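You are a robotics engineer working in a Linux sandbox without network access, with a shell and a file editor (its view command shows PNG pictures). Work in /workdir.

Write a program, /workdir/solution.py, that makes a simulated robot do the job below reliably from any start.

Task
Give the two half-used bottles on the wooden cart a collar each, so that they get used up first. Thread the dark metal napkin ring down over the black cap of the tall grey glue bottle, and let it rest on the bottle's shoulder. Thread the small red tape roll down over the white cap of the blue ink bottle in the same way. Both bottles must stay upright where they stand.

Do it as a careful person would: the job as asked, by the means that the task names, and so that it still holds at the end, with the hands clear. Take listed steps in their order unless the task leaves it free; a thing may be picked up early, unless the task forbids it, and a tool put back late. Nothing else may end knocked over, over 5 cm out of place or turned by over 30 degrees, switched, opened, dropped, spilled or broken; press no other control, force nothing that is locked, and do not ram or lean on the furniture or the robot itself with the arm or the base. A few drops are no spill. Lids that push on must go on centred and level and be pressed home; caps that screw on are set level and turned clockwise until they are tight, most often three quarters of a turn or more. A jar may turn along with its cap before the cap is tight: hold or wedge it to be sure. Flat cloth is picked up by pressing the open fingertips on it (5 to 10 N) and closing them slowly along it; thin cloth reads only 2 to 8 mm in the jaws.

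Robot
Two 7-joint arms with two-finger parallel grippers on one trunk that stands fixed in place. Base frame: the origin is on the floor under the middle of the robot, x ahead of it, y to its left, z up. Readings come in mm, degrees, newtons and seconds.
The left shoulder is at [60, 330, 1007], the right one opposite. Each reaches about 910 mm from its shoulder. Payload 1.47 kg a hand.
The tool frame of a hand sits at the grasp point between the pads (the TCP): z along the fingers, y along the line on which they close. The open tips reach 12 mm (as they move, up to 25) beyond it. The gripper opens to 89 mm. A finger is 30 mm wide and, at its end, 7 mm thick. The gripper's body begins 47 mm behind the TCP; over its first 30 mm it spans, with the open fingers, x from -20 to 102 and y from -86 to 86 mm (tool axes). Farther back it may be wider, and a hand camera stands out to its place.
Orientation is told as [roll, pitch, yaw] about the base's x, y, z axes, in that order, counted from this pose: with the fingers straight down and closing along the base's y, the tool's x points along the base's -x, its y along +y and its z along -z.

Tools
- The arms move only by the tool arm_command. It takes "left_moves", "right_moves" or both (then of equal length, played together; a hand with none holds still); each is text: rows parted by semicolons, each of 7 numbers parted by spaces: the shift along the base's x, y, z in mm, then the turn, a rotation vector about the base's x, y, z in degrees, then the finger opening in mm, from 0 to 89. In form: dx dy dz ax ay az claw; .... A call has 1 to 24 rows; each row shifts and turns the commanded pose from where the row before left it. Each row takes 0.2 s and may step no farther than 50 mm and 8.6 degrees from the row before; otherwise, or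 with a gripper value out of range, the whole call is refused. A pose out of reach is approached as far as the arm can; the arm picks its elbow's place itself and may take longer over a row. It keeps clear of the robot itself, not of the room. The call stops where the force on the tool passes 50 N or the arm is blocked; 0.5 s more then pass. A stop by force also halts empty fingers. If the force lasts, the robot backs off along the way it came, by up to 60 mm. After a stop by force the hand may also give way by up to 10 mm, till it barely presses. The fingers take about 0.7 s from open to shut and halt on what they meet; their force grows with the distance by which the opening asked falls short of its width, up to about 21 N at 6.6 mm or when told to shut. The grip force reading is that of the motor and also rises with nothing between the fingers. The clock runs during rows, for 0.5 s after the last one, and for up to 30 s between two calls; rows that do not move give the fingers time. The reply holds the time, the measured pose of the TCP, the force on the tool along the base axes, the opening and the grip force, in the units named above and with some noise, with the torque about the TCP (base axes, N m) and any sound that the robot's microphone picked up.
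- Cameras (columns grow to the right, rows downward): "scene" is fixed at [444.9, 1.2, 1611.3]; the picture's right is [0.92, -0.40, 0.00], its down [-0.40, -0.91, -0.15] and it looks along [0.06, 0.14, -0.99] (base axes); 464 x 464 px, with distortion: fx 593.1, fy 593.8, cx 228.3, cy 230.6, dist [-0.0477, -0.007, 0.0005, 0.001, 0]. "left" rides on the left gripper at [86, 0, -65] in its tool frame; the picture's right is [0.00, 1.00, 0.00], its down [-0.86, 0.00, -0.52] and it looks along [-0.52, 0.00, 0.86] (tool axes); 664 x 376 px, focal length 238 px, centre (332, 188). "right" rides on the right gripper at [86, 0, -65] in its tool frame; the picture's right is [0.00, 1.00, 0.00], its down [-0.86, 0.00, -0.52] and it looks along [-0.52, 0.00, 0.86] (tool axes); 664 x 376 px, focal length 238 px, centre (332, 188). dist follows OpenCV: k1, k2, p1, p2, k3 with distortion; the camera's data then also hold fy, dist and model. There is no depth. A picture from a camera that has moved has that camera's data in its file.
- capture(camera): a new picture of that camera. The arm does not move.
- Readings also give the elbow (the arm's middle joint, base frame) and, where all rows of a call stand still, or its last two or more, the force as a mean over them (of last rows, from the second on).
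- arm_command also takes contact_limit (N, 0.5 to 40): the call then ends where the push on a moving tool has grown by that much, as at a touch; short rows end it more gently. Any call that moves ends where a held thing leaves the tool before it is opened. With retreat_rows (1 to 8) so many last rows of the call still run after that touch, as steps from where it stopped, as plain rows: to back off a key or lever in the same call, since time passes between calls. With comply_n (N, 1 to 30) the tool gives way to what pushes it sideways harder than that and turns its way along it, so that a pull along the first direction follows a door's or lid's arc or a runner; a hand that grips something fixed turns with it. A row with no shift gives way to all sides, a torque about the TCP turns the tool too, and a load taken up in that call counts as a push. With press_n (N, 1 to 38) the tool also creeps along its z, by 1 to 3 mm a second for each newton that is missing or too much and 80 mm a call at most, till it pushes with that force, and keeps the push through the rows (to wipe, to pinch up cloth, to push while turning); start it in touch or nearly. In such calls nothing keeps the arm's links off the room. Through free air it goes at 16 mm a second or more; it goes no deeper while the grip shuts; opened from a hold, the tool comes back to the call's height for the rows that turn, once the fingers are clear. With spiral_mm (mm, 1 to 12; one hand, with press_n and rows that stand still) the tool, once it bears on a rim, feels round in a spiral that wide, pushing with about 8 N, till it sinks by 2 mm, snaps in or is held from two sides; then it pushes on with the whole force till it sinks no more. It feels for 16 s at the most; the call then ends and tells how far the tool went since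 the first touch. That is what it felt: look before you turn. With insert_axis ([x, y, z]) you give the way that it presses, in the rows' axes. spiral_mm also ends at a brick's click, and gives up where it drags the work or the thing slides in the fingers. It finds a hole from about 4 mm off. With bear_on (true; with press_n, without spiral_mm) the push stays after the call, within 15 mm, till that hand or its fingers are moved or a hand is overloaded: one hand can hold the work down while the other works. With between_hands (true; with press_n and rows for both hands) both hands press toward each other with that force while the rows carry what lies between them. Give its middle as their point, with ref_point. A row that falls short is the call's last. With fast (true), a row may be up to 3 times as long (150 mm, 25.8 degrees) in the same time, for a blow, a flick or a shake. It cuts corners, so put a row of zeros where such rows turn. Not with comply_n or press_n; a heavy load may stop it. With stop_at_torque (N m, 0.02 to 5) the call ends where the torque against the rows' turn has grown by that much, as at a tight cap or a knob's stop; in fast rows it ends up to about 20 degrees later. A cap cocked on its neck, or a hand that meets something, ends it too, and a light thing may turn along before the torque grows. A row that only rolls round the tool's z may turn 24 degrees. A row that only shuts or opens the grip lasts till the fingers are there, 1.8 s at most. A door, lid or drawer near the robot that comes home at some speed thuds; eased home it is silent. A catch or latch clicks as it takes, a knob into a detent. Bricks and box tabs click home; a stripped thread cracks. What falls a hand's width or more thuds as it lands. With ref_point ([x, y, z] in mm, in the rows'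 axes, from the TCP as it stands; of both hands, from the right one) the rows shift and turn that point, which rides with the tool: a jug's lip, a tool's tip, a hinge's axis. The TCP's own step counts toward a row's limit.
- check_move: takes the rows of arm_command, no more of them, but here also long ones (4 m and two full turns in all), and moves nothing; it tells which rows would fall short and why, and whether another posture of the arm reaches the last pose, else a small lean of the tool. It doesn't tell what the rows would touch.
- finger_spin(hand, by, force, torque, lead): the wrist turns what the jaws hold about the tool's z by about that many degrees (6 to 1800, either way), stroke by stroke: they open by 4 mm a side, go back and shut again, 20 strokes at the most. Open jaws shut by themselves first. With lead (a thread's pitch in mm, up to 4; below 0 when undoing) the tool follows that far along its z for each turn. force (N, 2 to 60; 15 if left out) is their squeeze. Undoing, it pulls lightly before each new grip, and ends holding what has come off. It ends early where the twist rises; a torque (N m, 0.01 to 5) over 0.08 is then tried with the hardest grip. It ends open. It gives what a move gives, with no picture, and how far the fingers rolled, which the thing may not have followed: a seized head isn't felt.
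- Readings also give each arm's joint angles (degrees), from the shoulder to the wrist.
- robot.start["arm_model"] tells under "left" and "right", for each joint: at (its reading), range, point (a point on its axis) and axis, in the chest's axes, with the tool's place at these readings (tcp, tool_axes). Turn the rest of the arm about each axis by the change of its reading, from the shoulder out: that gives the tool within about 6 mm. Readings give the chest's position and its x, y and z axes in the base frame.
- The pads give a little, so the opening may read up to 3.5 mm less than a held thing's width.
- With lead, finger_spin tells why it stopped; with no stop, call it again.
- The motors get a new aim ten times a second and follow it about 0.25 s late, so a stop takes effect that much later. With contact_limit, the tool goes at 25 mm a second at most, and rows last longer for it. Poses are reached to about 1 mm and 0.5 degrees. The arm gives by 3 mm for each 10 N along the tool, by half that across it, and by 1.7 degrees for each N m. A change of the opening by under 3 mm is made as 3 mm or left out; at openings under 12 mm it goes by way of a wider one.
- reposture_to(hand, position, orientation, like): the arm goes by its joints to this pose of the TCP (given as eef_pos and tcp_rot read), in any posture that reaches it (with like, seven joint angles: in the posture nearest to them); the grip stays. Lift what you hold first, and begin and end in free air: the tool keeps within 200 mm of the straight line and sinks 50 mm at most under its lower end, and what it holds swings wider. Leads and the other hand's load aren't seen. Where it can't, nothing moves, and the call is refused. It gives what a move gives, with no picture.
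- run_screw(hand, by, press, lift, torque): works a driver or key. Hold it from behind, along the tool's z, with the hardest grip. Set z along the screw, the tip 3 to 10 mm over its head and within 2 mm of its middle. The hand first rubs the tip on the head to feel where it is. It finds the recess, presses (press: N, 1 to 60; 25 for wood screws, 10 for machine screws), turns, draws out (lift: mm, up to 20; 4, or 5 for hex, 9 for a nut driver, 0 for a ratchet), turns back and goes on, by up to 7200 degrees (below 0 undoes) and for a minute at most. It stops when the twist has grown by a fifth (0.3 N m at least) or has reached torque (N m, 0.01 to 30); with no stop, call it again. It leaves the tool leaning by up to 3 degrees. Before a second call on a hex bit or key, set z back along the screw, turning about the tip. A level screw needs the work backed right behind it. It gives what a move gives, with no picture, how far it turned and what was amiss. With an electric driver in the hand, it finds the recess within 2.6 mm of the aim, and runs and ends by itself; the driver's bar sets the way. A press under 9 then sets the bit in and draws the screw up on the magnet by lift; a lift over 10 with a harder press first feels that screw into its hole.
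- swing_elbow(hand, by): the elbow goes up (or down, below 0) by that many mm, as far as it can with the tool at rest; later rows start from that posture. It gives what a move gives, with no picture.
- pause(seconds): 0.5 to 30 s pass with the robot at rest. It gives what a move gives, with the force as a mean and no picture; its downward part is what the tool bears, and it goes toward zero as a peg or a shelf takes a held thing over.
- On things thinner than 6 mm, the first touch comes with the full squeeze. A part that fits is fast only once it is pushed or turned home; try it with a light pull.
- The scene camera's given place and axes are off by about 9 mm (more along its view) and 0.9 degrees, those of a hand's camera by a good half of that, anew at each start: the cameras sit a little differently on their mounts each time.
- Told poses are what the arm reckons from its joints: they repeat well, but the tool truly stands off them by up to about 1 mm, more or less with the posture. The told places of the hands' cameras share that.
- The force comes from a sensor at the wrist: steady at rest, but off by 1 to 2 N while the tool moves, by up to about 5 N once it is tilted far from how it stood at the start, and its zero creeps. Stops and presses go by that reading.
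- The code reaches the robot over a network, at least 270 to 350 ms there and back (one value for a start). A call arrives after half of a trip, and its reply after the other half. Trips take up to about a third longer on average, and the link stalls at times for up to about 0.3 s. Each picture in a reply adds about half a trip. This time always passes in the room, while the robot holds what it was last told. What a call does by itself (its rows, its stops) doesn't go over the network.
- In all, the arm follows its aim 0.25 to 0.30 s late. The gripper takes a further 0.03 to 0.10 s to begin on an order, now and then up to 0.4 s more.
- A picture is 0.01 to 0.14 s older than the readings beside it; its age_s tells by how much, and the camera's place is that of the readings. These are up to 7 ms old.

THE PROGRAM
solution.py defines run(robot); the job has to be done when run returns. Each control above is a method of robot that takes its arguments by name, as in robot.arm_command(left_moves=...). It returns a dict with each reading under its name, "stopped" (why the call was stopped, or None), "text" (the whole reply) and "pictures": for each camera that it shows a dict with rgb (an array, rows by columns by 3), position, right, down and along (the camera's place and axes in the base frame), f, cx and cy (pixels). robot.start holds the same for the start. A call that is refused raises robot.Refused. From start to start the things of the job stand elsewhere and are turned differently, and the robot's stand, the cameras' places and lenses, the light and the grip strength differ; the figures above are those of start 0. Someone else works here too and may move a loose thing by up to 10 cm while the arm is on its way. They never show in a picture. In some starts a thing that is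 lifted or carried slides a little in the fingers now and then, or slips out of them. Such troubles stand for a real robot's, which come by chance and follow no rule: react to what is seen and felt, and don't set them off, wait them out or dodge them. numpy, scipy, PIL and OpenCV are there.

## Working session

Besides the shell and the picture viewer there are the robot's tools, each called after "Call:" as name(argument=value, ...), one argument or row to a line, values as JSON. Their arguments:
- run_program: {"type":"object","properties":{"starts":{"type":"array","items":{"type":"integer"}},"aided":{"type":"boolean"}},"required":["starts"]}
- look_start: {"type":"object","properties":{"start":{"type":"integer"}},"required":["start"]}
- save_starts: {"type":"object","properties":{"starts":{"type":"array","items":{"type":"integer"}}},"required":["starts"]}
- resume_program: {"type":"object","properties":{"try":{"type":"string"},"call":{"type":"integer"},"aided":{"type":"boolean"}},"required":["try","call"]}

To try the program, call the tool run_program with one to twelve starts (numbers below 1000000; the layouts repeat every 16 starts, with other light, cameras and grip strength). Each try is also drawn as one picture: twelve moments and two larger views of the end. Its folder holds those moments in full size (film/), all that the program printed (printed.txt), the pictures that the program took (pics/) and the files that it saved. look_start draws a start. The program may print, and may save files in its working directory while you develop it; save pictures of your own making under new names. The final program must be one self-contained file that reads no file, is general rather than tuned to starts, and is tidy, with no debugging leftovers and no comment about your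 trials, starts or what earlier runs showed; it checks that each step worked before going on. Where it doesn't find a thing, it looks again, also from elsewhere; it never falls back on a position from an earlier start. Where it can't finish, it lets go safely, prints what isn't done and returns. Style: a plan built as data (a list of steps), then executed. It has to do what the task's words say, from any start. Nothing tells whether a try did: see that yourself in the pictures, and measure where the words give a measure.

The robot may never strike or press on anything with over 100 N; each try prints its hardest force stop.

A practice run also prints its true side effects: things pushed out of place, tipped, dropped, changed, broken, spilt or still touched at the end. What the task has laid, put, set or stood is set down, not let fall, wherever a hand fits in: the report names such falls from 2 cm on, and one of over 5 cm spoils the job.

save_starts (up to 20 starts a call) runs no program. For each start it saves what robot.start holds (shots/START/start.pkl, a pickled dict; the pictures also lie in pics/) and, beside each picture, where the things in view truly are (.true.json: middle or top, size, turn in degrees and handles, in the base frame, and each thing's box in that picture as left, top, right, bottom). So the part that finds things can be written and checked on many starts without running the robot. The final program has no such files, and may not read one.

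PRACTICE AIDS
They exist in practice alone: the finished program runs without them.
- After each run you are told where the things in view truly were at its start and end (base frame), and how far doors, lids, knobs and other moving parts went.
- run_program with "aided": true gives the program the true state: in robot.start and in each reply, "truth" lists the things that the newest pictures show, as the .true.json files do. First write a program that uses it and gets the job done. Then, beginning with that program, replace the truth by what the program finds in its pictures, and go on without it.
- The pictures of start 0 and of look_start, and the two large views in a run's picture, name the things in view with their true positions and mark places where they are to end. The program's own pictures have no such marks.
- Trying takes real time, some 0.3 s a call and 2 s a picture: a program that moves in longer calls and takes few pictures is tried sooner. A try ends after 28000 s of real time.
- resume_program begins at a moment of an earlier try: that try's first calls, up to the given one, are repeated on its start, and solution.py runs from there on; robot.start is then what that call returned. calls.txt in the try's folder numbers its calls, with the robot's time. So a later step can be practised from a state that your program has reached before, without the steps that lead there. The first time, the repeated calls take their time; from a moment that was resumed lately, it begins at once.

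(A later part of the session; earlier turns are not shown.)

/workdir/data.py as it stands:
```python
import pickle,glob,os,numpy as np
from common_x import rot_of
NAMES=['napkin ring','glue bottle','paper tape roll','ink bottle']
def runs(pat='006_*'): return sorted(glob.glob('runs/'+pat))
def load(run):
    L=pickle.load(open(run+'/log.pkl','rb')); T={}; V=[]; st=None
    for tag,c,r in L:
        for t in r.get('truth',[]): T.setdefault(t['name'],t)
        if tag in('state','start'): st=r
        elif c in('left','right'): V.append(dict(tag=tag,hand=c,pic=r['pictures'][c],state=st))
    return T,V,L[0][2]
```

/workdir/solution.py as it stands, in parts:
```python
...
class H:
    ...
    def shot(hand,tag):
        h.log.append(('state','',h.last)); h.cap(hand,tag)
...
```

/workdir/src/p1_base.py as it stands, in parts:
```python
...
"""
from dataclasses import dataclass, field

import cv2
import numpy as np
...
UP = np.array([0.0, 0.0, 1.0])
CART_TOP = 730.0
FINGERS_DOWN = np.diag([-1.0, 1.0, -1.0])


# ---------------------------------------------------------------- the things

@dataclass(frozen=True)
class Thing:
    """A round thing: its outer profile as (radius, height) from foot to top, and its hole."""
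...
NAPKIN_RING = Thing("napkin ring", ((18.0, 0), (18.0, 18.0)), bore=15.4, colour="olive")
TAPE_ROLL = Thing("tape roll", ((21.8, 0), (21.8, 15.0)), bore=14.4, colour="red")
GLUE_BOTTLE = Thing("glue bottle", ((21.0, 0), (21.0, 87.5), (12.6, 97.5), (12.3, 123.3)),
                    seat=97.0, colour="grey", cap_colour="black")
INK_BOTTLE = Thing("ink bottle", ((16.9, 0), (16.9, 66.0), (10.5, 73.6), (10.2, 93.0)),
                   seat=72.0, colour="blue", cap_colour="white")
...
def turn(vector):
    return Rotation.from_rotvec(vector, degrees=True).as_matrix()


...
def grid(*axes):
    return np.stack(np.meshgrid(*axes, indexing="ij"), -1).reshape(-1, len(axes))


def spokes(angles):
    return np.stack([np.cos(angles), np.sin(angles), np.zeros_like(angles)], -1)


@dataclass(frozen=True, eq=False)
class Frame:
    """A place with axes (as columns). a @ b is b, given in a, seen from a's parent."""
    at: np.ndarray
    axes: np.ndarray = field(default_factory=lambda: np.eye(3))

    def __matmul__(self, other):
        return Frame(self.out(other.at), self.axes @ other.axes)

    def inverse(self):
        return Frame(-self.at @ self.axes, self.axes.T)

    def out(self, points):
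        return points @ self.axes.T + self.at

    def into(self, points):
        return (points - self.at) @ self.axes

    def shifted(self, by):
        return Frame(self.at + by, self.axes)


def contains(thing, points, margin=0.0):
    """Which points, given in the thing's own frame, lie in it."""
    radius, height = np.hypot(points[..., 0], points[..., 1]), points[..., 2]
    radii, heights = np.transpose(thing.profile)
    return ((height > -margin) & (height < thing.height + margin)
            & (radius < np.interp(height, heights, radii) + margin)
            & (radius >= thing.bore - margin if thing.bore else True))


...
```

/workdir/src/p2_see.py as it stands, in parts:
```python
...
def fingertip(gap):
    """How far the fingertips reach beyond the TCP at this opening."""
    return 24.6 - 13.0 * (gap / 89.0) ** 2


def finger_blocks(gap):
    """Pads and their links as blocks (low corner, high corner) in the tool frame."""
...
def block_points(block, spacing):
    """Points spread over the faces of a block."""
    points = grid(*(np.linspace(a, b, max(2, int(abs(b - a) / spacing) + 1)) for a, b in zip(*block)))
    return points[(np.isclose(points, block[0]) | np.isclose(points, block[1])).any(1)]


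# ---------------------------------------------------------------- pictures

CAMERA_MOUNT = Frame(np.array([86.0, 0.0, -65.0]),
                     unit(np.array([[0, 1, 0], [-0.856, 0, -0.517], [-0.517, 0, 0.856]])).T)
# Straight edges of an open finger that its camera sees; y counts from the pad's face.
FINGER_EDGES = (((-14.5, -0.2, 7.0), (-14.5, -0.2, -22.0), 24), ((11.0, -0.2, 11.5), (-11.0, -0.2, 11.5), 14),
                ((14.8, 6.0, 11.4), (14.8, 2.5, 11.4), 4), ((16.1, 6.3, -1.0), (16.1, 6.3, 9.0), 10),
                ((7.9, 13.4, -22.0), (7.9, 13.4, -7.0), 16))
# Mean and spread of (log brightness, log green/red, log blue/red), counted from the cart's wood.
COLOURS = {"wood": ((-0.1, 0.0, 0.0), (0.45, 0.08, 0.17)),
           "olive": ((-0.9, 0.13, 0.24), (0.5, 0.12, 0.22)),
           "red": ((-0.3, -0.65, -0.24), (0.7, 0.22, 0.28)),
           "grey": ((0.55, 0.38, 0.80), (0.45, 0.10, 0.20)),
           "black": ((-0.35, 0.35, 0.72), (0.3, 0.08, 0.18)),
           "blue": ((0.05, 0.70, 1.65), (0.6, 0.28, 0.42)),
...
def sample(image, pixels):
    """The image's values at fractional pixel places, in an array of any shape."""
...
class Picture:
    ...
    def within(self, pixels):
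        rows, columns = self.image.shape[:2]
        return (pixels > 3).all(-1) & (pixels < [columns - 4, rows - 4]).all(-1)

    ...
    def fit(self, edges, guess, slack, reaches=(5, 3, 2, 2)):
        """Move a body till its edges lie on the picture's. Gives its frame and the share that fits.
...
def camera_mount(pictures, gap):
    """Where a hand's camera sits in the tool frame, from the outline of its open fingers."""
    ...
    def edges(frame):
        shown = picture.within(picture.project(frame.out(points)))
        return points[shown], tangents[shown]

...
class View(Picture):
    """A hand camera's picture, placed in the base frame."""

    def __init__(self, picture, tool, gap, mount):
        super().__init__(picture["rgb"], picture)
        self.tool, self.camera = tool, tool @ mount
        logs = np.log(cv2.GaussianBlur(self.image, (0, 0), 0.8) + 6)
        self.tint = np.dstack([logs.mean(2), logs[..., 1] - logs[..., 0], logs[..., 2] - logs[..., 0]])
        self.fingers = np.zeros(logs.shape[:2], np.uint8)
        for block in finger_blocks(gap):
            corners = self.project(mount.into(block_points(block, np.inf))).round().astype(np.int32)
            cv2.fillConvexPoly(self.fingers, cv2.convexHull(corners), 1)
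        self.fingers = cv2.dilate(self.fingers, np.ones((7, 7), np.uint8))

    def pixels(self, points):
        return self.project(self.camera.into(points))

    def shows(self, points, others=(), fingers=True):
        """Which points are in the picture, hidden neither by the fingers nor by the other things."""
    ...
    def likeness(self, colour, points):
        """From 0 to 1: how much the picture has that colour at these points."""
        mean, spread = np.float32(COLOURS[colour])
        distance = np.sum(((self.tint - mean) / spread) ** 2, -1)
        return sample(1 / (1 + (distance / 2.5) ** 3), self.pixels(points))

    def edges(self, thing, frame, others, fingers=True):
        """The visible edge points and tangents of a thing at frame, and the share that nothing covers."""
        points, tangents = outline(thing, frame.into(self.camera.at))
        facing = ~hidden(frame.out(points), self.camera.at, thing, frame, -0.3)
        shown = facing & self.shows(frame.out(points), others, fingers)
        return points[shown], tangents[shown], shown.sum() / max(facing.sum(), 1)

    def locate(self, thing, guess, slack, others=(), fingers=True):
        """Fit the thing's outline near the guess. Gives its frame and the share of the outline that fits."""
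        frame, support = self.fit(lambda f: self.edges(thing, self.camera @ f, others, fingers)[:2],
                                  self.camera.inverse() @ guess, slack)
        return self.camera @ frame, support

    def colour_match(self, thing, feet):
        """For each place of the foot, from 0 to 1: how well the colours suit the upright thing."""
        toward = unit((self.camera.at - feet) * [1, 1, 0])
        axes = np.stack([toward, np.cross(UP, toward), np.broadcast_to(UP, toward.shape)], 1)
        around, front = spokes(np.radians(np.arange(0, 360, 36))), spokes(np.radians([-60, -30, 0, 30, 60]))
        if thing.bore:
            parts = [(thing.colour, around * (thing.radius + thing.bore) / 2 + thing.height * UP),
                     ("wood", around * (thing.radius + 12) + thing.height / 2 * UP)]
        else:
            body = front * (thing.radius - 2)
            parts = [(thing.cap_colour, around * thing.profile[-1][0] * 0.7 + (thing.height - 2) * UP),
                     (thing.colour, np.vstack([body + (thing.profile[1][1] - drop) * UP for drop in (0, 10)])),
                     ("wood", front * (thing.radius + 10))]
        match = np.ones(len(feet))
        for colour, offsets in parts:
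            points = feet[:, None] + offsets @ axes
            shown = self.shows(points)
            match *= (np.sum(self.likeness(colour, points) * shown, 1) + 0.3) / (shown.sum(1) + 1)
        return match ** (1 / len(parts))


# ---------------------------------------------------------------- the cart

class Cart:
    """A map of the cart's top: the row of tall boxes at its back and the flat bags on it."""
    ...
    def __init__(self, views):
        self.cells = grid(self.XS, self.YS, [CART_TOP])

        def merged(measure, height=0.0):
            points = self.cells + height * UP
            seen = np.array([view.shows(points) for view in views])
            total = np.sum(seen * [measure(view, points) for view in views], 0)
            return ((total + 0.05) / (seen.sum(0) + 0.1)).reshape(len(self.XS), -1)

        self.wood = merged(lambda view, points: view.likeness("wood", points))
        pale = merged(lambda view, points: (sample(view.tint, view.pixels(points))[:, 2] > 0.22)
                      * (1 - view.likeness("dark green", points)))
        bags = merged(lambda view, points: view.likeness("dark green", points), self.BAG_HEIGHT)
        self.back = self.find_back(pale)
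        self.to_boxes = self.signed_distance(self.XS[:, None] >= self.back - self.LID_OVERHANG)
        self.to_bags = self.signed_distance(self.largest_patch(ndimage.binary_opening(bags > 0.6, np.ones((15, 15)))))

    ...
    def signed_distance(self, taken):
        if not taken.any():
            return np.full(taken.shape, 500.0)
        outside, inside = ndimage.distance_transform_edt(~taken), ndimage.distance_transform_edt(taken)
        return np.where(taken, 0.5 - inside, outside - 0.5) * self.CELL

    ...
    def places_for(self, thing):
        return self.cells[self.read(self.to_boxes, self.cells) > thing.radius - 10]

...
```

```bash
cd /workdir && python - <<'EOF'
s=open('src/p1_base.py').read()
s=s.replace('''FINGERS_DOWN = np.diag([-1.0, 1.0, -1.0])

''','''FINGERS_DOWN = np.diag([-1.0, 1.0, -1.0])


class Setback(Exception):
    """A step did not work out; the message tells what was seen or felt."""

''')
s=s.replace('''def contains(thing''','''@dataclass(frozen=True, eq=False)
class Pose:
    """A pose of the tool: fingers down, its top leaning toward its camera, then turned by yaw."""
    at: np.ndarray
    yaw: float = 0.0
    lean: float = 0.0

    @cached_property
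    def frame(self):
        return Frame(self.at, turn(self.yaw * UP) @ turn([0, -self.lean, 0]) @ FINGERS_DOWN)

    def shifted(self, by):
        return Pose(self.at + by, self.yaw, self.lean)

    def at_least(self, height):
        return self.shifted(max(height - self.at[2], 0) * UP)

    def way_to(self, goal, step, angle):
        """Evenly spaced poses from here to the goal, at most step and angle apart."""
        swing = np.hypot(goal.yaw - self.yaw, goal.lean - self.lean)
        count = int(np.ceil(max(np.linalg.norm(goal.at - self.at) / step, swing / angle, 1e-3)))
        return [Pose(self.at + k * (goal.at - self.at), self.yaw + k * (goal.yaw - self.yaw),
                     self.lean + k * (goal.lean - self.lean)) for k in np.arange(1, count + 1) / count]


def contains(thing''')
s=s.replace("from dataclasses import dataclass, field\n","from dataclasses import dataclass, field\nfrom functools import cached_property, lru_cache\n")
open('src/p1_base.py','w').write(s)

s=open('src/p2_see.py').read()
s=s.replace('''    return points[(np.isclose(points, block[0]) | np.isclose(points, block[1])).any(1)]
''','''    return points[(np.isclose(points, block[0]) | np.isclose(points, block[1])).any(1)]


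@lru_cache(None)
def hand_points(gap):
    """Points all over the hand in the tool frame: fingers, body, camera and wrist."""
    body = np.array([[[-29, -52, -85], [29, 52, -47]], [[-38, -52, -150], [38, 52, -85]],
                     [[-58, -19, -127], [-30, 19, -83]], [[30, -16, -135], [90, 16, -85]],
                     [[70, -16, -105], [110, 16, -52]]], float)
    wrist = [56 * spokes(np.radians(np.arange(0, 360, 20))) - depth * UP for depth in range(150, 300, 20)]
    return np.vstack([block_points(block, 11) for block in (*finger_blocks(gap), *body)] + wrist)
''')
s=s.replace('''    def colour_match(self, thing, feet):''','''    def colour_match(self, thing, feet, others=()):''')
s=s.replace('''            shown = self.shows(points)
            match''','''            shown = self.shows(points.reshape(-1, 3), others).reshape(len(feet), -1)
            match''')
s=s.replace('''        mean, spread = np.float32(COLOURS[colour])
        distance = np.sum(((self.tint - mean) / spread) ** 2, -1)
        return sample(1 / (1 + (distance / 2.5) ** 3), self.pixels(points))
''','''        mean, spread = np.float32(COLOURS[colour])
        distance = np.sum(((sample(self.tint, self.pixels(points)) - self.wood - mean) / spread) ** 2, -1)
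        return 1 / (1 + (distance / 2.5) ** 3)
''')
s=s.replace('''    def __init__(self, picture, tool, gap, mount):
        super().__init__(picture["rgb"], picture)
        self.tool, self.camera = tool, tool @ mount
''','''    def __init__(self, picture, tool, gap, mount, wood):
        super().__init__(picture["rgb"], picture)
        self.tool, self.camera, self.wood = tool, tool @ mount, wood
''')
s=s.replace('''(sample(view.tint, view.pixels(points))[:, 2] > 0.22)''','''(sample(view.tint, view.pixels(points))[:, 2] > view.wood[2] + 0.22)''')
s=s.replace('''# ---------------------------------------------------------------- the cart
''','''def wood_tint(views):
    """The tint of the cart's wood, which fills most of the middle of these views."""
    points = grid(np.arange(590, 710, 6.0), np.arange(-150, 150, 6.0), [CART_TOP])
    return np.median(np.vstack([sample(view.tint, view.pixels(points[view.shows(points)])) for view in views]), 0)


# ---------------------------------------------------------------- the cart
''')
open('src/p2_see.py','w').write(s)
EOF
cat > src/p3_find.py <<'EOF'


# ---------------------------------------------------------------- finding things

ON_CART = (8, 8, 0.3, 0, 0, 0)
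IN_FINGERS = (2, 0.5, 1, 0.3, 3, 0)


@dataclass(frozen=True)
class Sighting:
    """A fit of a thing in a view, with marks from 0 to 1."""
    frame: Frame
    support: float     # share of its visible outline that lies on edges of the picture
    colour: float      # how well the colours suit it
    share: float       # share of its outline that nothing covers

    @property
    def score(self):
        return self.support * self.colour * self.share ** 0.5


def sight(view, thing, foot, others):
    """Fit a thing that stands upright near this place."""
    frame, support = view.locate(thing, Frame(np.append(foot[:2], CART_TOP)), ON_CART, others)
    return Sighting(frame, support, view.colour_match(thing, frame.at[None], others)[0],
                    view.edges(thing, frame, others)[2])


def search(view, thing, cart, others):
    """The best sighting of a thing that stands upright anywhere on the cart, or None."""
    feet = cart.places_for(thing)
    feet = feet[view.within(view.pixels(feet + thing.height / 2 * UP))]
    match = view.colour_match(thing, feet) if len(feet) else np.zeros(1)
    sightings = []
    while len(sightings) < 5 and match.max() > 0.4:
        foot = feet[match.argmax()]
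        match = match * (np.linalg.norm(feet - foot, axis=1) > 7)
        first = sight(view, thing, foot, others)
        sightings.append(sight(view, thing, first.frame.at, others) if first.support > 0.3 else first)
    good = [s for s in sightings if s.support > 0.6 and s.colour > 0.45 and s.share > 0.5]
    return max(good, key=lambda s: s.score, default=None)


def measure_hold(view, ring, hold):
    """Where the ring sits in the tool frame now, given where it sat, and the share of its outline that fits."""
    slides = [(0, 0), (4, 0), (-4, 0), (0, -4), (0, 3), (4, -4), (-4, -4), (0, -8)]
    fits = [view.locate(ring, view.tool @ hold @ Frame(np.array([ahead, 0.0, up])), IN_FINGERS, fingers=False)
            for ahead, up in slides]
    best = max(fits, key=lambda fit: fit[1])
    frame, support = best if best[1] > fits[0][1] + 0.06 else fits[0]
    return view.tool.inverse() @ frame, support
EOF
cat > src/p4_arm.py <<'EOF'


# ---------------------------------------------------------------- an arm

OPEN = 89.0
REST_JOINTS = [25, -33, -19, 131, -10, 80, -169]


class Arm:
    """One arm with its gripper and its camera."""

    def __init__(self, robot, hand):
        self.robot, self.hand = robot, hand
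        self.side = 1 if hand == "left" else -1
        self.shoulder = np.array(robot.start["chest position"]) + [60, 330 * self.side, 0]
        self.rest = Pose(np.array([380.0, 330.0 * self.side, 1050.0]))
        self.pose, self.opening = None, OPEN
        self.mount = self.wood = None
        self.read(robot.start)
        self.commanded = self.tool

    def read(self, reply):
        axes = Rotation.from_euler("xyz", reply[f"{self.hand}_tcp_rot"], degrees=True).as_matrix() @ FINGERS_DOWN
        self.tool = Frame(np.array(reply[f"{self.hand}_eef_pos"], float), axes)
        self.gap = reply[f"{self.hand}_finger_gap"]

    def reset_posture(self):
        """Go to rest by the joints, into a posture far from their limits."""
        self.read(self.robot.reposture_to(hand=self.hand, position=self.rest.at.tolist(),
                                          orientation=[0, 0, 0], like=REST_JOINTS))
        self.pose, self.commanded = self.rest, self.tool
        if np.linalg.norm(self.tool.at - self.rest.at) > 15:
            raise Setback(f"the {self.hand} arm did not get to its resting place")

    def unwound(self, yaw, place):
        """The same yaw, in the one turn that the last joint can reach above this place."""
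        ahead = np.degrees(np.arctan2(*(place - self.shoulder)[1::-1]))
        return ahead + self.side * (self.side * (yaw - ahead) % 360)

    def strain(self, pose):
        """How near the pose lies to the arm's limits: 0 well within them, 1 at them."""
        to_shoulder = pose.frame.into(self.shoulder) + 247 * UP
        stretch = np.hypot(np.hypot(*to_shoulder[:2]) - 76, to_shoulder[2])
        roll = self.side * np.degrees(np.arctan2(to_shoulder[1], to_shoulder[0])) % 360
        return max(0, (stretch - 575) / 63, (24 - roll) / 14, (roll - 250) / 90)

    def rows(self, poses):
        rows, last = [], self.commanded
        for pose in poses:
            swing = Rotation.from_matrix(pose.frame.axes @ last.axes.T).as_rotvec(degrees=True)
            rows.append(" ".join(f"{value:.3f}" for value in (*(pose.at - last.at), *swing, self.opening)))
            last = pose.frame
        return {f"{self.hand}_moves": ";".join(rows)}

    def reaches(self, *poses):
        """Ask the robot whether the arm can go through these poses."""
        way = [p for a, b in zip((self.pose, *poses), poses) for p in a.way_to(b, 400, 75)]
        return f"{self.hand} hand would fall short" not in self.robot.check_move(**self.rows(way))

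    def follow(self, poses, touch=None):
        """Go through the poses, a row each, and come to rest. Tells whether the way was free."""
        poses = [*poses, poses[-1]]
        limit = {"contact_limit": touch} if touch else {}
        for first in range(0, len(poses), 24):
            part = poses[first:first + 24]
            reply = self.robot.arm_command(**self.rows(part), **limit)
            self.read(reply)
            miss = self.tool.at - part[-1].at
            if reply["stopped"] or np.linalg.norm(miss) > 4:
                near = min(part, key=lambda p: np.linalg.norm(p.at - self.tool.at)
                           + 100 * np.linalg.norm(p.frame.axes - self.tool.axes))
                self.pose, self.commanded = Pose(self.tool.at, near.yaw, near.lean), self.tool
                return False
            self.pose = part[-1]
            twist = Rotation.from_matrix(self.tool.axes @ self.pose.frame.axes.T).as_rotvec(degrees=True)
            self.commanded = Frame(self.pose.at + 0.25 * miss, turn(0.25 * twist) @ self.pose.frame.axes)
        return True

    def move(self, *goals, step=35.0, touch=None):
        way = [p for a, b in zip((self.pose, *goals), goals) for p in a.way_to(b, step, 7.0)]
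        if not self.follow(way, touch):
            raise Setback(f"the {self.hand} hand was stopped on its way")

    def set_fingers(self, opening):
        self.opening = opening
        rows = ";".join([f"0 0 0 0 0 0 {opening:.1f}"] * 4)
        self.read(self.robot.arm_command(**{f"{self.hand}_moves": rows}))

    def shoot(self):
        """A picture with the tool's pose and the fingers' gap."""
        return self.robot.capture(camera=self.hand)["pictures"][self.hand], self.tool, self.gap

    def view(self):
        return View(*self.shoot(), self.mount, self.wood)

    def overview(self):
        """Views of the cart from three sides; the open fingers in them tell how the camera sits."""
        side, shots = self.side, []
        self.set_fingers(OPEN)
        for x, y, yaw, lean in ((560, 110, 0, 0), (580, -60, -15, 10), (590, -25, 75, 0)):
            self.move(Pose(np.array([x, 30 + side * y, 1005.0]), side * yaw, lean))
            shots.append(self.shoot())
        mount, support = camera_mount([shot[0] for shot in shots], self.gap)
        if support < 0.6:
            raise Setback(f"the {self.hand} camera does not show its fingers clearly")
        self.mount, self.wood = mount, wood_tint([View(*shot, mount, None) for shot in shots])
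        return [View(*shot, mount, self.wood) for shot in shots]
EOF
cat > src/p5_plan.py <<'EOF'


# ---------------------------------------------------------------- choosing poses

TRAVEL_HEIGHT = 900.0      # the hand and a held ring pass over the bottles here
TIP_HEIGHT = 2.2           # of the lowest corner of the pads over a gripped ring's foot
LEANS = (0, 8, 15, 22, 30, -12)
AMPLE_ROOM, FAIR_ROOM, LEAST_ROOM = 22.0, 7.0, 0.0


def approach_opening(ring):
    return 2 * ring.radius + 14


def planned_hold(ring, lean):
    """The ring's frame in the tool frame when a hand with this lean takes it from above, by its outside."""
    side = -1 if lean < 0 else 1
    axes = Pose(np.zeros(3), 0, lean).frame.axes
    corner = np.array([-side * (15 - 0.3 * abs(lean)), 0, TIP_HEIGHT])
    return Frame(corner - axes @ [side * 15, 0, fingertip(2 * ring.radius)], axes).inverse()


def pose_for(hold, foot, yaw):
    """The tool's pose that has a ring, held that way, level with its foot at this place."""
    lean = np.degrees(np.arctan2(-hold.axes[0, 2], -hold.axes[2, 2]))
    return Pose(foot - Pose(foot, yaw, lean).frame.axes @ hold.at, yaw, lean)


def distance_to(thing, frame, points):
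    """How far the nearest of the points stays from the thing and from what lies under it."""
    radius, height = np.hypot(*(points[:, :2] - frame.at[:2]).T), points[:, 2] - frame.at[2]
    columns = [(thing.radius, thing.profile[-2][1] - 3), thing.profile[-1]] if thing.seat else [thing.profile[-1]]
    return min(np.maximum(radius - r, height - top).min() for r, top in columns)


@dataclass(frozen=True)
class Option:
    """A pose of the tool, the room that it leaves around the hand, and its merit."""
    pose: Pose
    room: float
    merit: float


class Scene:
    """What is known of the cart and of where the things stand."""

    def __init__(self, cart):
        self.cart, self.places = cart, {}

    def others(self, *things):
        return [(thing, frame) for thing, frame in self.places.items() if thing not in things]

    def room(self, pose, opening, ignore=()):
        points = pose.frame.out(hand_points(opening))
        return min([self.cart.room(points)] + [distance_to(*other, points) for other in self.others(*ignore)])

    def options(self, arm, ring, hold, foot, ignore):
        """The ways to have the ring's foot at this place, best first."""
        options = []
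        for yaw in range(0, 360, 10):
            pose = pose_for(hold, foot, arm.unwound(yaw, foot))
            strain = max(arm.strain(pose), arm.strain(pose.at_least(TRAVEL_HEIGHT + 20)))
            room = self.room(pose, approach_opening(ring), (ring, *ignore)) if strain < 1 else -np.inf
            if room > LEAST_ROOM:
                effort = 4 * strain ** 2 + 0.14 * abs(pose.lean) + 0.012 * abs(pose.yaw)
                options.append(Option(pose, room, min(room, AMPLE_ROOM) - effort))
        return sorted(options, key=lambda option: -option.merit)

    def transfers(self, arms, ring, source, target, ignore=()):
        """The ways to take the ring at source and bring it level to target, best first."""
        transfers = []
        for arm in arms:
            for lean in LEANS:
                hold = planned_hold(ring, lean)
                takes = self.options(arm, ring, hold, source, ())
                puts = takes and self.options(arm, ring, hold, target, ignore)
                if puts:
                    transfers.append(Transfer(arm, hold, takes, puts))
        return sorted(transfers, key=lambda transfer: -transfer.merit)

    def free_spots(self, ring, count):
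        """Places on the bare wood, well apart, with the most room for a ring and a hand."""
        cells, cart = self.cart.cells, self.cart
        to_boxes = cart.read(cart.to_boxes, cells)
        room = np.minimum.reduce([to_boxes, 2 * (215 - to_boxes), 1.5 * cart.read(cart.to_bags, cells),
                                  2 * (230 - np.abs(cells[:, 1]))]
                                 + [np.linalg.norm((cells - frame.at)[:, :2], axis=1) - thing.radius
                                    for thing, frame in self.others(ring)])
        room = np.minimum(room, 90) - 0.15 * np.abs(cells[:, 1]) + 0.02 * to_boxes
        spots = []
        while len(spots) < count and room.max() > 20:
            spots.append(cells[room.argmax()])
            room = np.where(np.linalg.norm(cells - spots[-1], axis=1) < 35, 0, room)
        return spots

    def route(self, start, goal, opening):
        """Poses from start to goal at travel height; the hand draws back from the boxes where it has to turn."""
        high = start.at_least(TRAVEL_HEIGHT), goal.at_least(TRAVEL_HEIGHT)

        def room_along(poses):
            return min(self.cart.room(pose.frame.out(hand_points(opening))) for pose in poses)

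        wanted = min(room_along(high) - 2, 20)
        for limit in range(900, 400, -20):
            drawn_back = [pose.shifted([min(limit - pose.at[0], 0), 0, 0]) for pose in high]
            way = [high[0], *drawn_back, high[1]]
            if room_along(p for a, b in zip(way, way[1:]) for p in a.way_to(b, 20, 10)) >= wanted:
                return [*way, goal]
        raise Setback("no free way for the hand was found")


@dataclass(frozen=True)
class Transfer:
    """An arm and a hold with the options for taking a ring and for putting it."""
    arm: Arm
    hold: Frame
    takes: list
    puts: list

    @property
    def room(self):
        return min(self.takes[0].room, self.puts[0].room)

    @property
    def merit(self):
        merits = self.takes[0].merit, self.puts[0].merit
        return min(merits) + 0.2 * max(merits)
EOF
cat > tplan.py <<'EOF'
import sys,time,json,pickle,glob
exec(''.join(open('src/'+f).read() for f in('p1_base.py','p2_see.py','p3_find.py','p4_arm.py','p5_plan.py')))
TH=dict(zip(['napkin ring','glue bottle','paper tape roll','ink bottle'],[NAPKIN_RING,GLUE_BOTTLE,TAPE_ROLL,INK_BOTTLE]))
class R: pass
def fake_cart(dx,dy):
    c=Cart.__new__(Cart); c.cells=grid(c.XS,c.YS,[730.]); c.back=np.where(c.YS>8+dy,706.5,732.5)+dx
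    c.to_boxes=c.signed_distance(c.XS[:,None]>=c.back-3); c.to_bags=c.signed_distance((c.YS[None]<-163+dy)&(c.XS[:,None]>480+dx)); return c
def layout(s):
    T={}
    for c in ['scene','left','right']:
        for t in json.load(open(f'shots/{s}/pics/000_{c}.true.json'))['things']: T[t['name']]=t
    b=T['flat gift bag']['centre']; dx,dy=round((b[0]-572)/50)*50,round((b[1]+321)/50)*50
    return T,dx,dy
if __name__=='__main__':
  for s in range(16):
    T,dx,dy=layout(s); r=R(); r.start=pickle.load(open(f'shots/{s}/start.pkl','rb'))
    arms=[Arm(r,'left'),Arm(r,'right')]; sc=Scene(fake_cart(dx,dy))
    for n,t in TH.items(): sc.places[t]=Frame(np.r_[T[n]['centre'][:2],730.])
    print(s,dx,dy,end=': ')
    for ring,b in((NAPKIN_RING,GLUE_BOTTLE),(TAPE_ROLL,INK_BOTTLE)):
        t=time.time(); tr=sc.transfers(arms,ring,sc.places[ring].at,sc.places[b].at+b.seat*UP,(b,))
        if tr:
            x=tr[0]; print('%s lean %.0f take %.0f (%.0f,%.1f) put %.0f (%.0f,%.1f) %.1fs'%(x.arm.hand,x.takes[0].pose.lean,x.takes[0].pose.yaw,x.takes[0].room,x.arm.strain(x.takes[0].pose),x.puts[0].pose.yaw,x.puts[0].room,x.arm.strain(x.puts[0].pose.at_least(920)),time.time()-t),end=' | ')
        else: print('NONE',end=' | ')
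        sc.places[ring]=sc.places[b].shifted(b.seat*UP)
    print()
EOF
python tplan.py
```

```text
0 0 0: left lean -0 take 0 (28,0.0) put 0 (34,0.0) 0.2s | left lean 30 take -10 (25,0.6) put 0 (10,0.1) 0.2s | 
1 100 -50: right lean 8 take -40 (8,0.7) put 20 (79,1.0) 0.1s | left lean -12 take 110 (21,0.0) put 140 (66,0.6) 0.1s | 
2 50 0: left lean 22 take 10 (21,0.0) put 0 (45,0.1) 0.1s | right lean -0 take -50 (21,0.1) put 0 (54,0.0) 0.2s | Traceback (most recent call last):
  File "/workdir/tplan.py", line 16, in <module>
    T,dx,dy=layout(s); r=R(); r.start=pickle.load(open(f'shots/{s}/start.pkl','rb'))
            ~~~~~~^^^
  File "/workdir/tplan.py", line 12, in layout
    b=T['flat gift bag']['centre']; dx,dy=round((b[0]-572)/50)*50,round((b[1]+321)/50)*50
      ~^^^^^^^^^^^^^^^^^
KeyError: 'flat gift bag'
```

```bash
cd /workdir && python - <<'EOF'
s=open('tplan.py').read()
s=s.replace("""    b=T['flat gift bag']['centre']; dx,dy=round((b[0]-572)/50)*50,round((b[1]+321)/50)*50
""","""    if 'card box' in T: b=T['card box']['centre']; dx,dy=round((b[0]-CB[0])/50)*50,round((b[1]-CB[1])/50)*50
    else: dx,dy=50,0
""").replace("class R: pass","class R: pass\nCB=[t for t in json.load(open('shots/0/pics/000_scene.true.json'))['things'] if t['name']=='card box'][0]['centre']")
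open('tplan.py','w').write(s)
EOF
python tplan.py
```

```text
0 0 0: left lean -0 take 0 (28,0.0) put 0 (34,0.0) 0.2s | left lean 30 take -10 (25,0.6) put 0 (10,0.1) 0.2s | 
1 50 0: right lean 22 take -40 (0,0.3) put 10 (61,0.1) 0.1s | left lean 30 take 320 (13,0.8) put 0 (46,0.0) 0.1s | 
2 50 0: left lean 22 take 10 (21,0.0) put 0 (45,0.1) 0.1s | right lean -0 take -50 (21,0.1) put 0 (54,0.0) 0.2s | 
3 50 0: left lean 22 take 280 (30,0.6) put 0 (12,0.0) 0.1s | NONE | 
4 0 -50: left lean 8 take 80 (23,0.0) put 10 (124,0.0) 0.2s | right lean 15 take 0 (95,0.0) put -10 (25,0.0) 0.2s | 
5 50 0: NONE | left lean 30 take 10 (23,0.1) put 0 (101,0.0) 0.1s | 
6 50 0: left lean -0 take -10 (14,0.6) put 0 (90,0.2) 0.1s | right lean 30 take 30 (99,0.6) put 10 (3,0.5) 0.1s | 
7 50 0: left lean -0 take 40 (22,0.0) put 0 (39,0.3) 0.2s | right lean 22 take 0 (64,0.0) put 0 (27,0.0) 0.2s | 
8 50 -50: right lean -0 take -30 (23,0.0) put 0 (86,0.0) 0.2s | left lean 15 take 220 (10,0.0) put 10 (25,0.0) 0.1s | 
9 50 0: NONE | NONE | 
10 0 0: left lean 8 take 30 (27,0.0) put 0 (55,0.0) 0.2s | left lean -0 take 20 (38,0.0) put 0 (25,0.0) 0.2s | 
11 50 0: right lean 22 take 0 (19,0.0) put 20 (70,0.5) 0.1s | left lean 8 take 0 (23,0.0) put 0 (52,0.0) 0.2s | 
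12 0 -50: right lean 15 take -40 (24,0.0) put 0 (63,0.0) 0.2s | left lean -0 take 10 (38,0.0) put 0 (38,0.0) 0.3s | 
13 50 -50: right lean 15 take -50 (20,0.0) put -10 (71,0.0) 0.2s | right lean 8 take 0 (38,0.0) put 0 (44,0.4) 0.2s | 
14 50 0: right lean 22 take 0 (26,0.0) put 0 (18,0.2) 0.1s | left lean 22 take 0 (98,0.0) put 0 (23,0.7) 0.1s | 
15 0 -50: right lean 15 take -260 (20,0.2) put 0 (51,0.0) 0.1s | right lean 22 take -40 (13,0.0) put 0 (92,0.0) 0.2s | 
```

```bash
cd /workdir && python - <<'EOF'
import json,numpy as np
def th(s):
    L=[]
    for c in ['scene','left','right']: L+=json.load(open(f'shots/{s}/pics/000_{c}.true.json'))['things']
    return L
for s in range(16):
    d={}
    for t in th(s):
        if t['name'] not in ['napkin ring','glue bottle','paper tape roll','ink bottle']: d.setdefault(t['name'],set()).add(tuple(t['centre'][:2]))
    print(s,{k:sorted(v) for k,v in d.items()})
EOF
```

```text
0 {'card box lid': [(785.0, -145.0)], 'gift card': [(785.0, -190.0)], 'flat gift bag': [(570.0, -322.0), (571.0, -317.0), (572.0, -321.0), (574.0, -322.0)], 'card box': [(785.0, -145.0)], 'envelope': [(602.0, -233.0)], 'magazine': [(601.0, -227.0)], 'booklet': [(607.0, -232.0), (613.0, 66.0)], 'cart pull out tray': [(690.0, -180.0)]}
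1 {'flat gift bag': [(670.0, -372.0), (671.0, -367.0), (672.0, -371.0), (674.0, -372.0)], 'envelope': [(702.0, -283.0)], 'magazine': [(701.0, -277.0), (706.0, -281.0)], 'booklet': [(707.0, -282.0)]}
2 {'flat gift bag': [(620.0, -322.0), (621.0, -317.0), (622.0, -321.0), (624.0, -322.0)], 'card box lid': [(835.0, -145.0)], 'gift card': [(835.0, -190.0)], 'small keepsake box lid': [(870.0, 150.0)], 'envelope': [(652.0, -233.0)], 'magazine': [(651.0, -227.0)], 'small keepsake box': [(870.0, 150.0)], 'card box': [(835.0, -145.0)], 'booklet': [(663.0, 66.0)]}
3 {}
4 {'card box lid': [(785.0, -195.0)], 'gift card': [(785.0, -240.0)], 'flat gift bag': [(570.0, -372.0), (571.0, -367.0), (572.0, -371.0), (574.0, -372.0)], 'card box': [(785.0, -195.0)], 'small keepsake box lid': [(820.0, 100.0)], 'envelope': [(602.0, -283.0)], 'booklet': [(607.0, -282.0)], 'small keepsake box': [(820.0, 100.0)], 'keepsake box lid': [(815.0, 100.0)]}
5 {}
6 {'flat gift bag': [(620.0, -322.0), (621.0, -317.0), (622.0, -321.0), (624.0, -322.0)], 'card box lid': [(835.0, -145.0)], 'gift card': [(835.0, -190.0)], 'envelope': [(652.0, -233.0)], 'magazine': [(651.0, -227.0)], 'booklet': [(657.0, -232.0)], 'card box': [(835.0, -145.0)]}
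7 {'small keepsake box lid': [(870.0, 150.0)], 'booklet': [(663.0, 66.0)]}
8 {'flat gift bag': [(620.0, -372.0), (621.0, -367.0), (622.0, -371.0), (624.0, -372.0)], 'card box lid': [(835.0, -195.0)], 'gift card': [(835.0, -240.0)], 'envelope': [(652.0, -283.0)], 'magazine': [(651.0, -277.0), (656.0, -281.0)], 'booklet': [(657.0, -282.0), (663.0, 16.0)], 'card box': [(835.0, -195.0)]}
9 {'flat gift bag': [(670.0, -372.0), (671.0, -367.0), (672.0, -371.0), (674.0, -372.0)]}
10 {'gift card': [(785.0, -190.0)], 'card box lid': [(785.0, -145.0)], 'flat gift bag': [(570.0, -322.0), (571.0, -317.0), (572.0, -321.0), (574.0, -322.0)], 'card box': [(785.0, -145.0)], 'small keepsake box lid': [(820.0, 150.0)], 'envelope': [(602.0, -233.0)]}
11 {'booklet': [(663.0, 16.0)]}
12 {'gift card': [(785.0, -240.0)], 'card box lid': [(785.0, -195.0)], 'flat gift bag': [(570.0, -372.0), (571.0, -367.0), (572.0, -371.0), (574.0, -372.0)], 'card box': [(785.0, -195.0)], 'envelope': [(602.0, -283.0)], 'magazine': [(601.0, -277.0)], 'small keepsake box lid': [(820.0, 100.0)]}
13 {'flat gift bag': [(620.0, -372.0), (621.0, -367.0), (622.0, -371.0), (624.0, -372.0)], 'gift card': [(835.0, -240.0)], 'card box lid': [(835.0, -195.0)], 'card box': [(835.0, -195.0)], 'envelope': [(652.0, -283.0)], 'magazine': [(651.0, -277.0), (656.0, -281.0)], 'booklet': [(657.0, -282.0)], 'paper bouquet': [(939.0, -210.0)]}
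14 {'flat gift bag': [(670.0, -322.0), (671.0, -317.0), (672.0, -321.0), (674.0, -322.0)]}
15 {'flat gift bag': [(570.0, -372.0), (571.0, -367.0), (572.0, -371.0), (574.0, -372.0)], 'gift card': [(785.0, -240.0)], 'card box lid': [(785.0, -195.0)], 'envelope': [(602.0, -283.0)], 'magazine': [(601.0, -277.0)], 'booklet': [(607.0, -282.0)], 'card box': [(785.0, -195.0)]}
```

```bash
cd /workdir && python - <<'EOF'
from data import *
O={0:(0,0),1:(100,-50),2:(50,0),4:(0,-50),6:(50,0),7:(50,0),8:(50,-50),9:(100,-50),10:(0,0),11:(50,-50),12:(0,-50),13:(50,-50),14:(100,0),15:(0,-50)}
for s in(3,5):
    T,V,S=load('runs/006_start%d'%s); b=T['flat gift bag']['centre']; O[s]=(round((b[0]-572)/50)*50,round((b[1]+321)/50)*50)
s=open('tplan.py').read()
i=s.index("    if 'card box' in T"); j=s.index("    return T,dx,dy")
s=s[:i]+"    dx,dy=%r[s]\n"%O+s[j:]
open('tplan.py','w').write(s)
EOF
python tplan.py
```

```text
0 0 0: left lean -0 take 0 (28,0.0) put 0 (34,0.0) 0.2s | left lean 30 take -10 (25,0.6) put 0 (10,0.1) 0.1s | 
1 100 -50: right lean 8 take -40 (8,0.7) put 20 (79,1.0) 0.1s | left lean -12 take 110 (21,0.0) put 140 (66,0.6) 0.1s | 
2 50 0: left lean 22 take 10 (21,0.0) put 0 (45,0.1) 0.1s | right lean -0 take -50 (21,0.1) put 0 (54,0.0) 0.2s | 
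3 100 -50: left lean 22 take -10 (33,0.3) put 0 (60,0.0) 0.1s | NONE | 
4 0 -50: left lean 8 take 80 (23,0.0) put 10 (124,0.0) 0.2s | right lean 15 take 0 (95,0.0) put -10 (25,0.0) 0.2s | 
5 50 -100: right lean 30 take 0 (9,0.1) put 10 (29,0.1) 0.1s | left lean 30 take 10 (21,0.1) put 0 (101,0.0) 0.1s | 
6 50 0: left lean -0 take -10 (14,0.6) put 0 (90,0.2) 0.2s | right lean 30 take 30 (99,0.6) put 10 (3,0.5) 0.1s | 
7 50 0: left lean -0 take 40 (22,0.0) put 0 (39,0.3) 0.2s | right lean 22 take 0 (64,0.0) put 0 (27,0.0) 0.2s | 
8 50 -50: right lean -0 take -30 (23,0.0) put 0 (86,0.0) 0.1s | left lean 15 take 220 (10,0.0) put 10 (25,0.0) 0.1s | 
9 100 -50: left lean 22 take 0 (37,0.2) put 10 (23,0.0) 0.1s | right lean 22 take 20 (94,0.3) put -10 (28,0.2) 0.1s | 
10 0 0: left lean 8 take 30 (27,0.0) put 0 (55,0.0) 0.2s | left lean -0 take 20 (38,0.0) put 0 (25,0.0) 0.2s | 
11 50 -50: left lean 30 take 20 (16,0.8) put 0 (68,0.1) 0.1s | left lean 8 take 0 (23,0.0) put 0 (52,0.0) 0.2s | 
12 0 -50: right lean 15 take -40 (24,0.0) put 0 (63,0.0) 0.1s | left lean -0 take 10 (38,0.0) put 0 (38,0.0) 0.2s | 
13 50 -50: right lean 15 take -50 (20,0.0) put -10 (71,0.0) 0.2s | right lean 8 take 0 (38,0.0) put 0 (44,0.4) 0.2s | 
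14 100 0: right lean 15 take 0 (28,0.0) put 0 (56,0.4) 0.1s | left lean -0 take 0 (79,0.0) put 10 (31,0.6) 0.2s | 
15 0 -50: right lean 15 take -260 (20,0.2) put 0 (51,0.0) 0.1s | right lean 22 take -40 (13,0.0) put 0 (92,0.0) 0.2s | 
```

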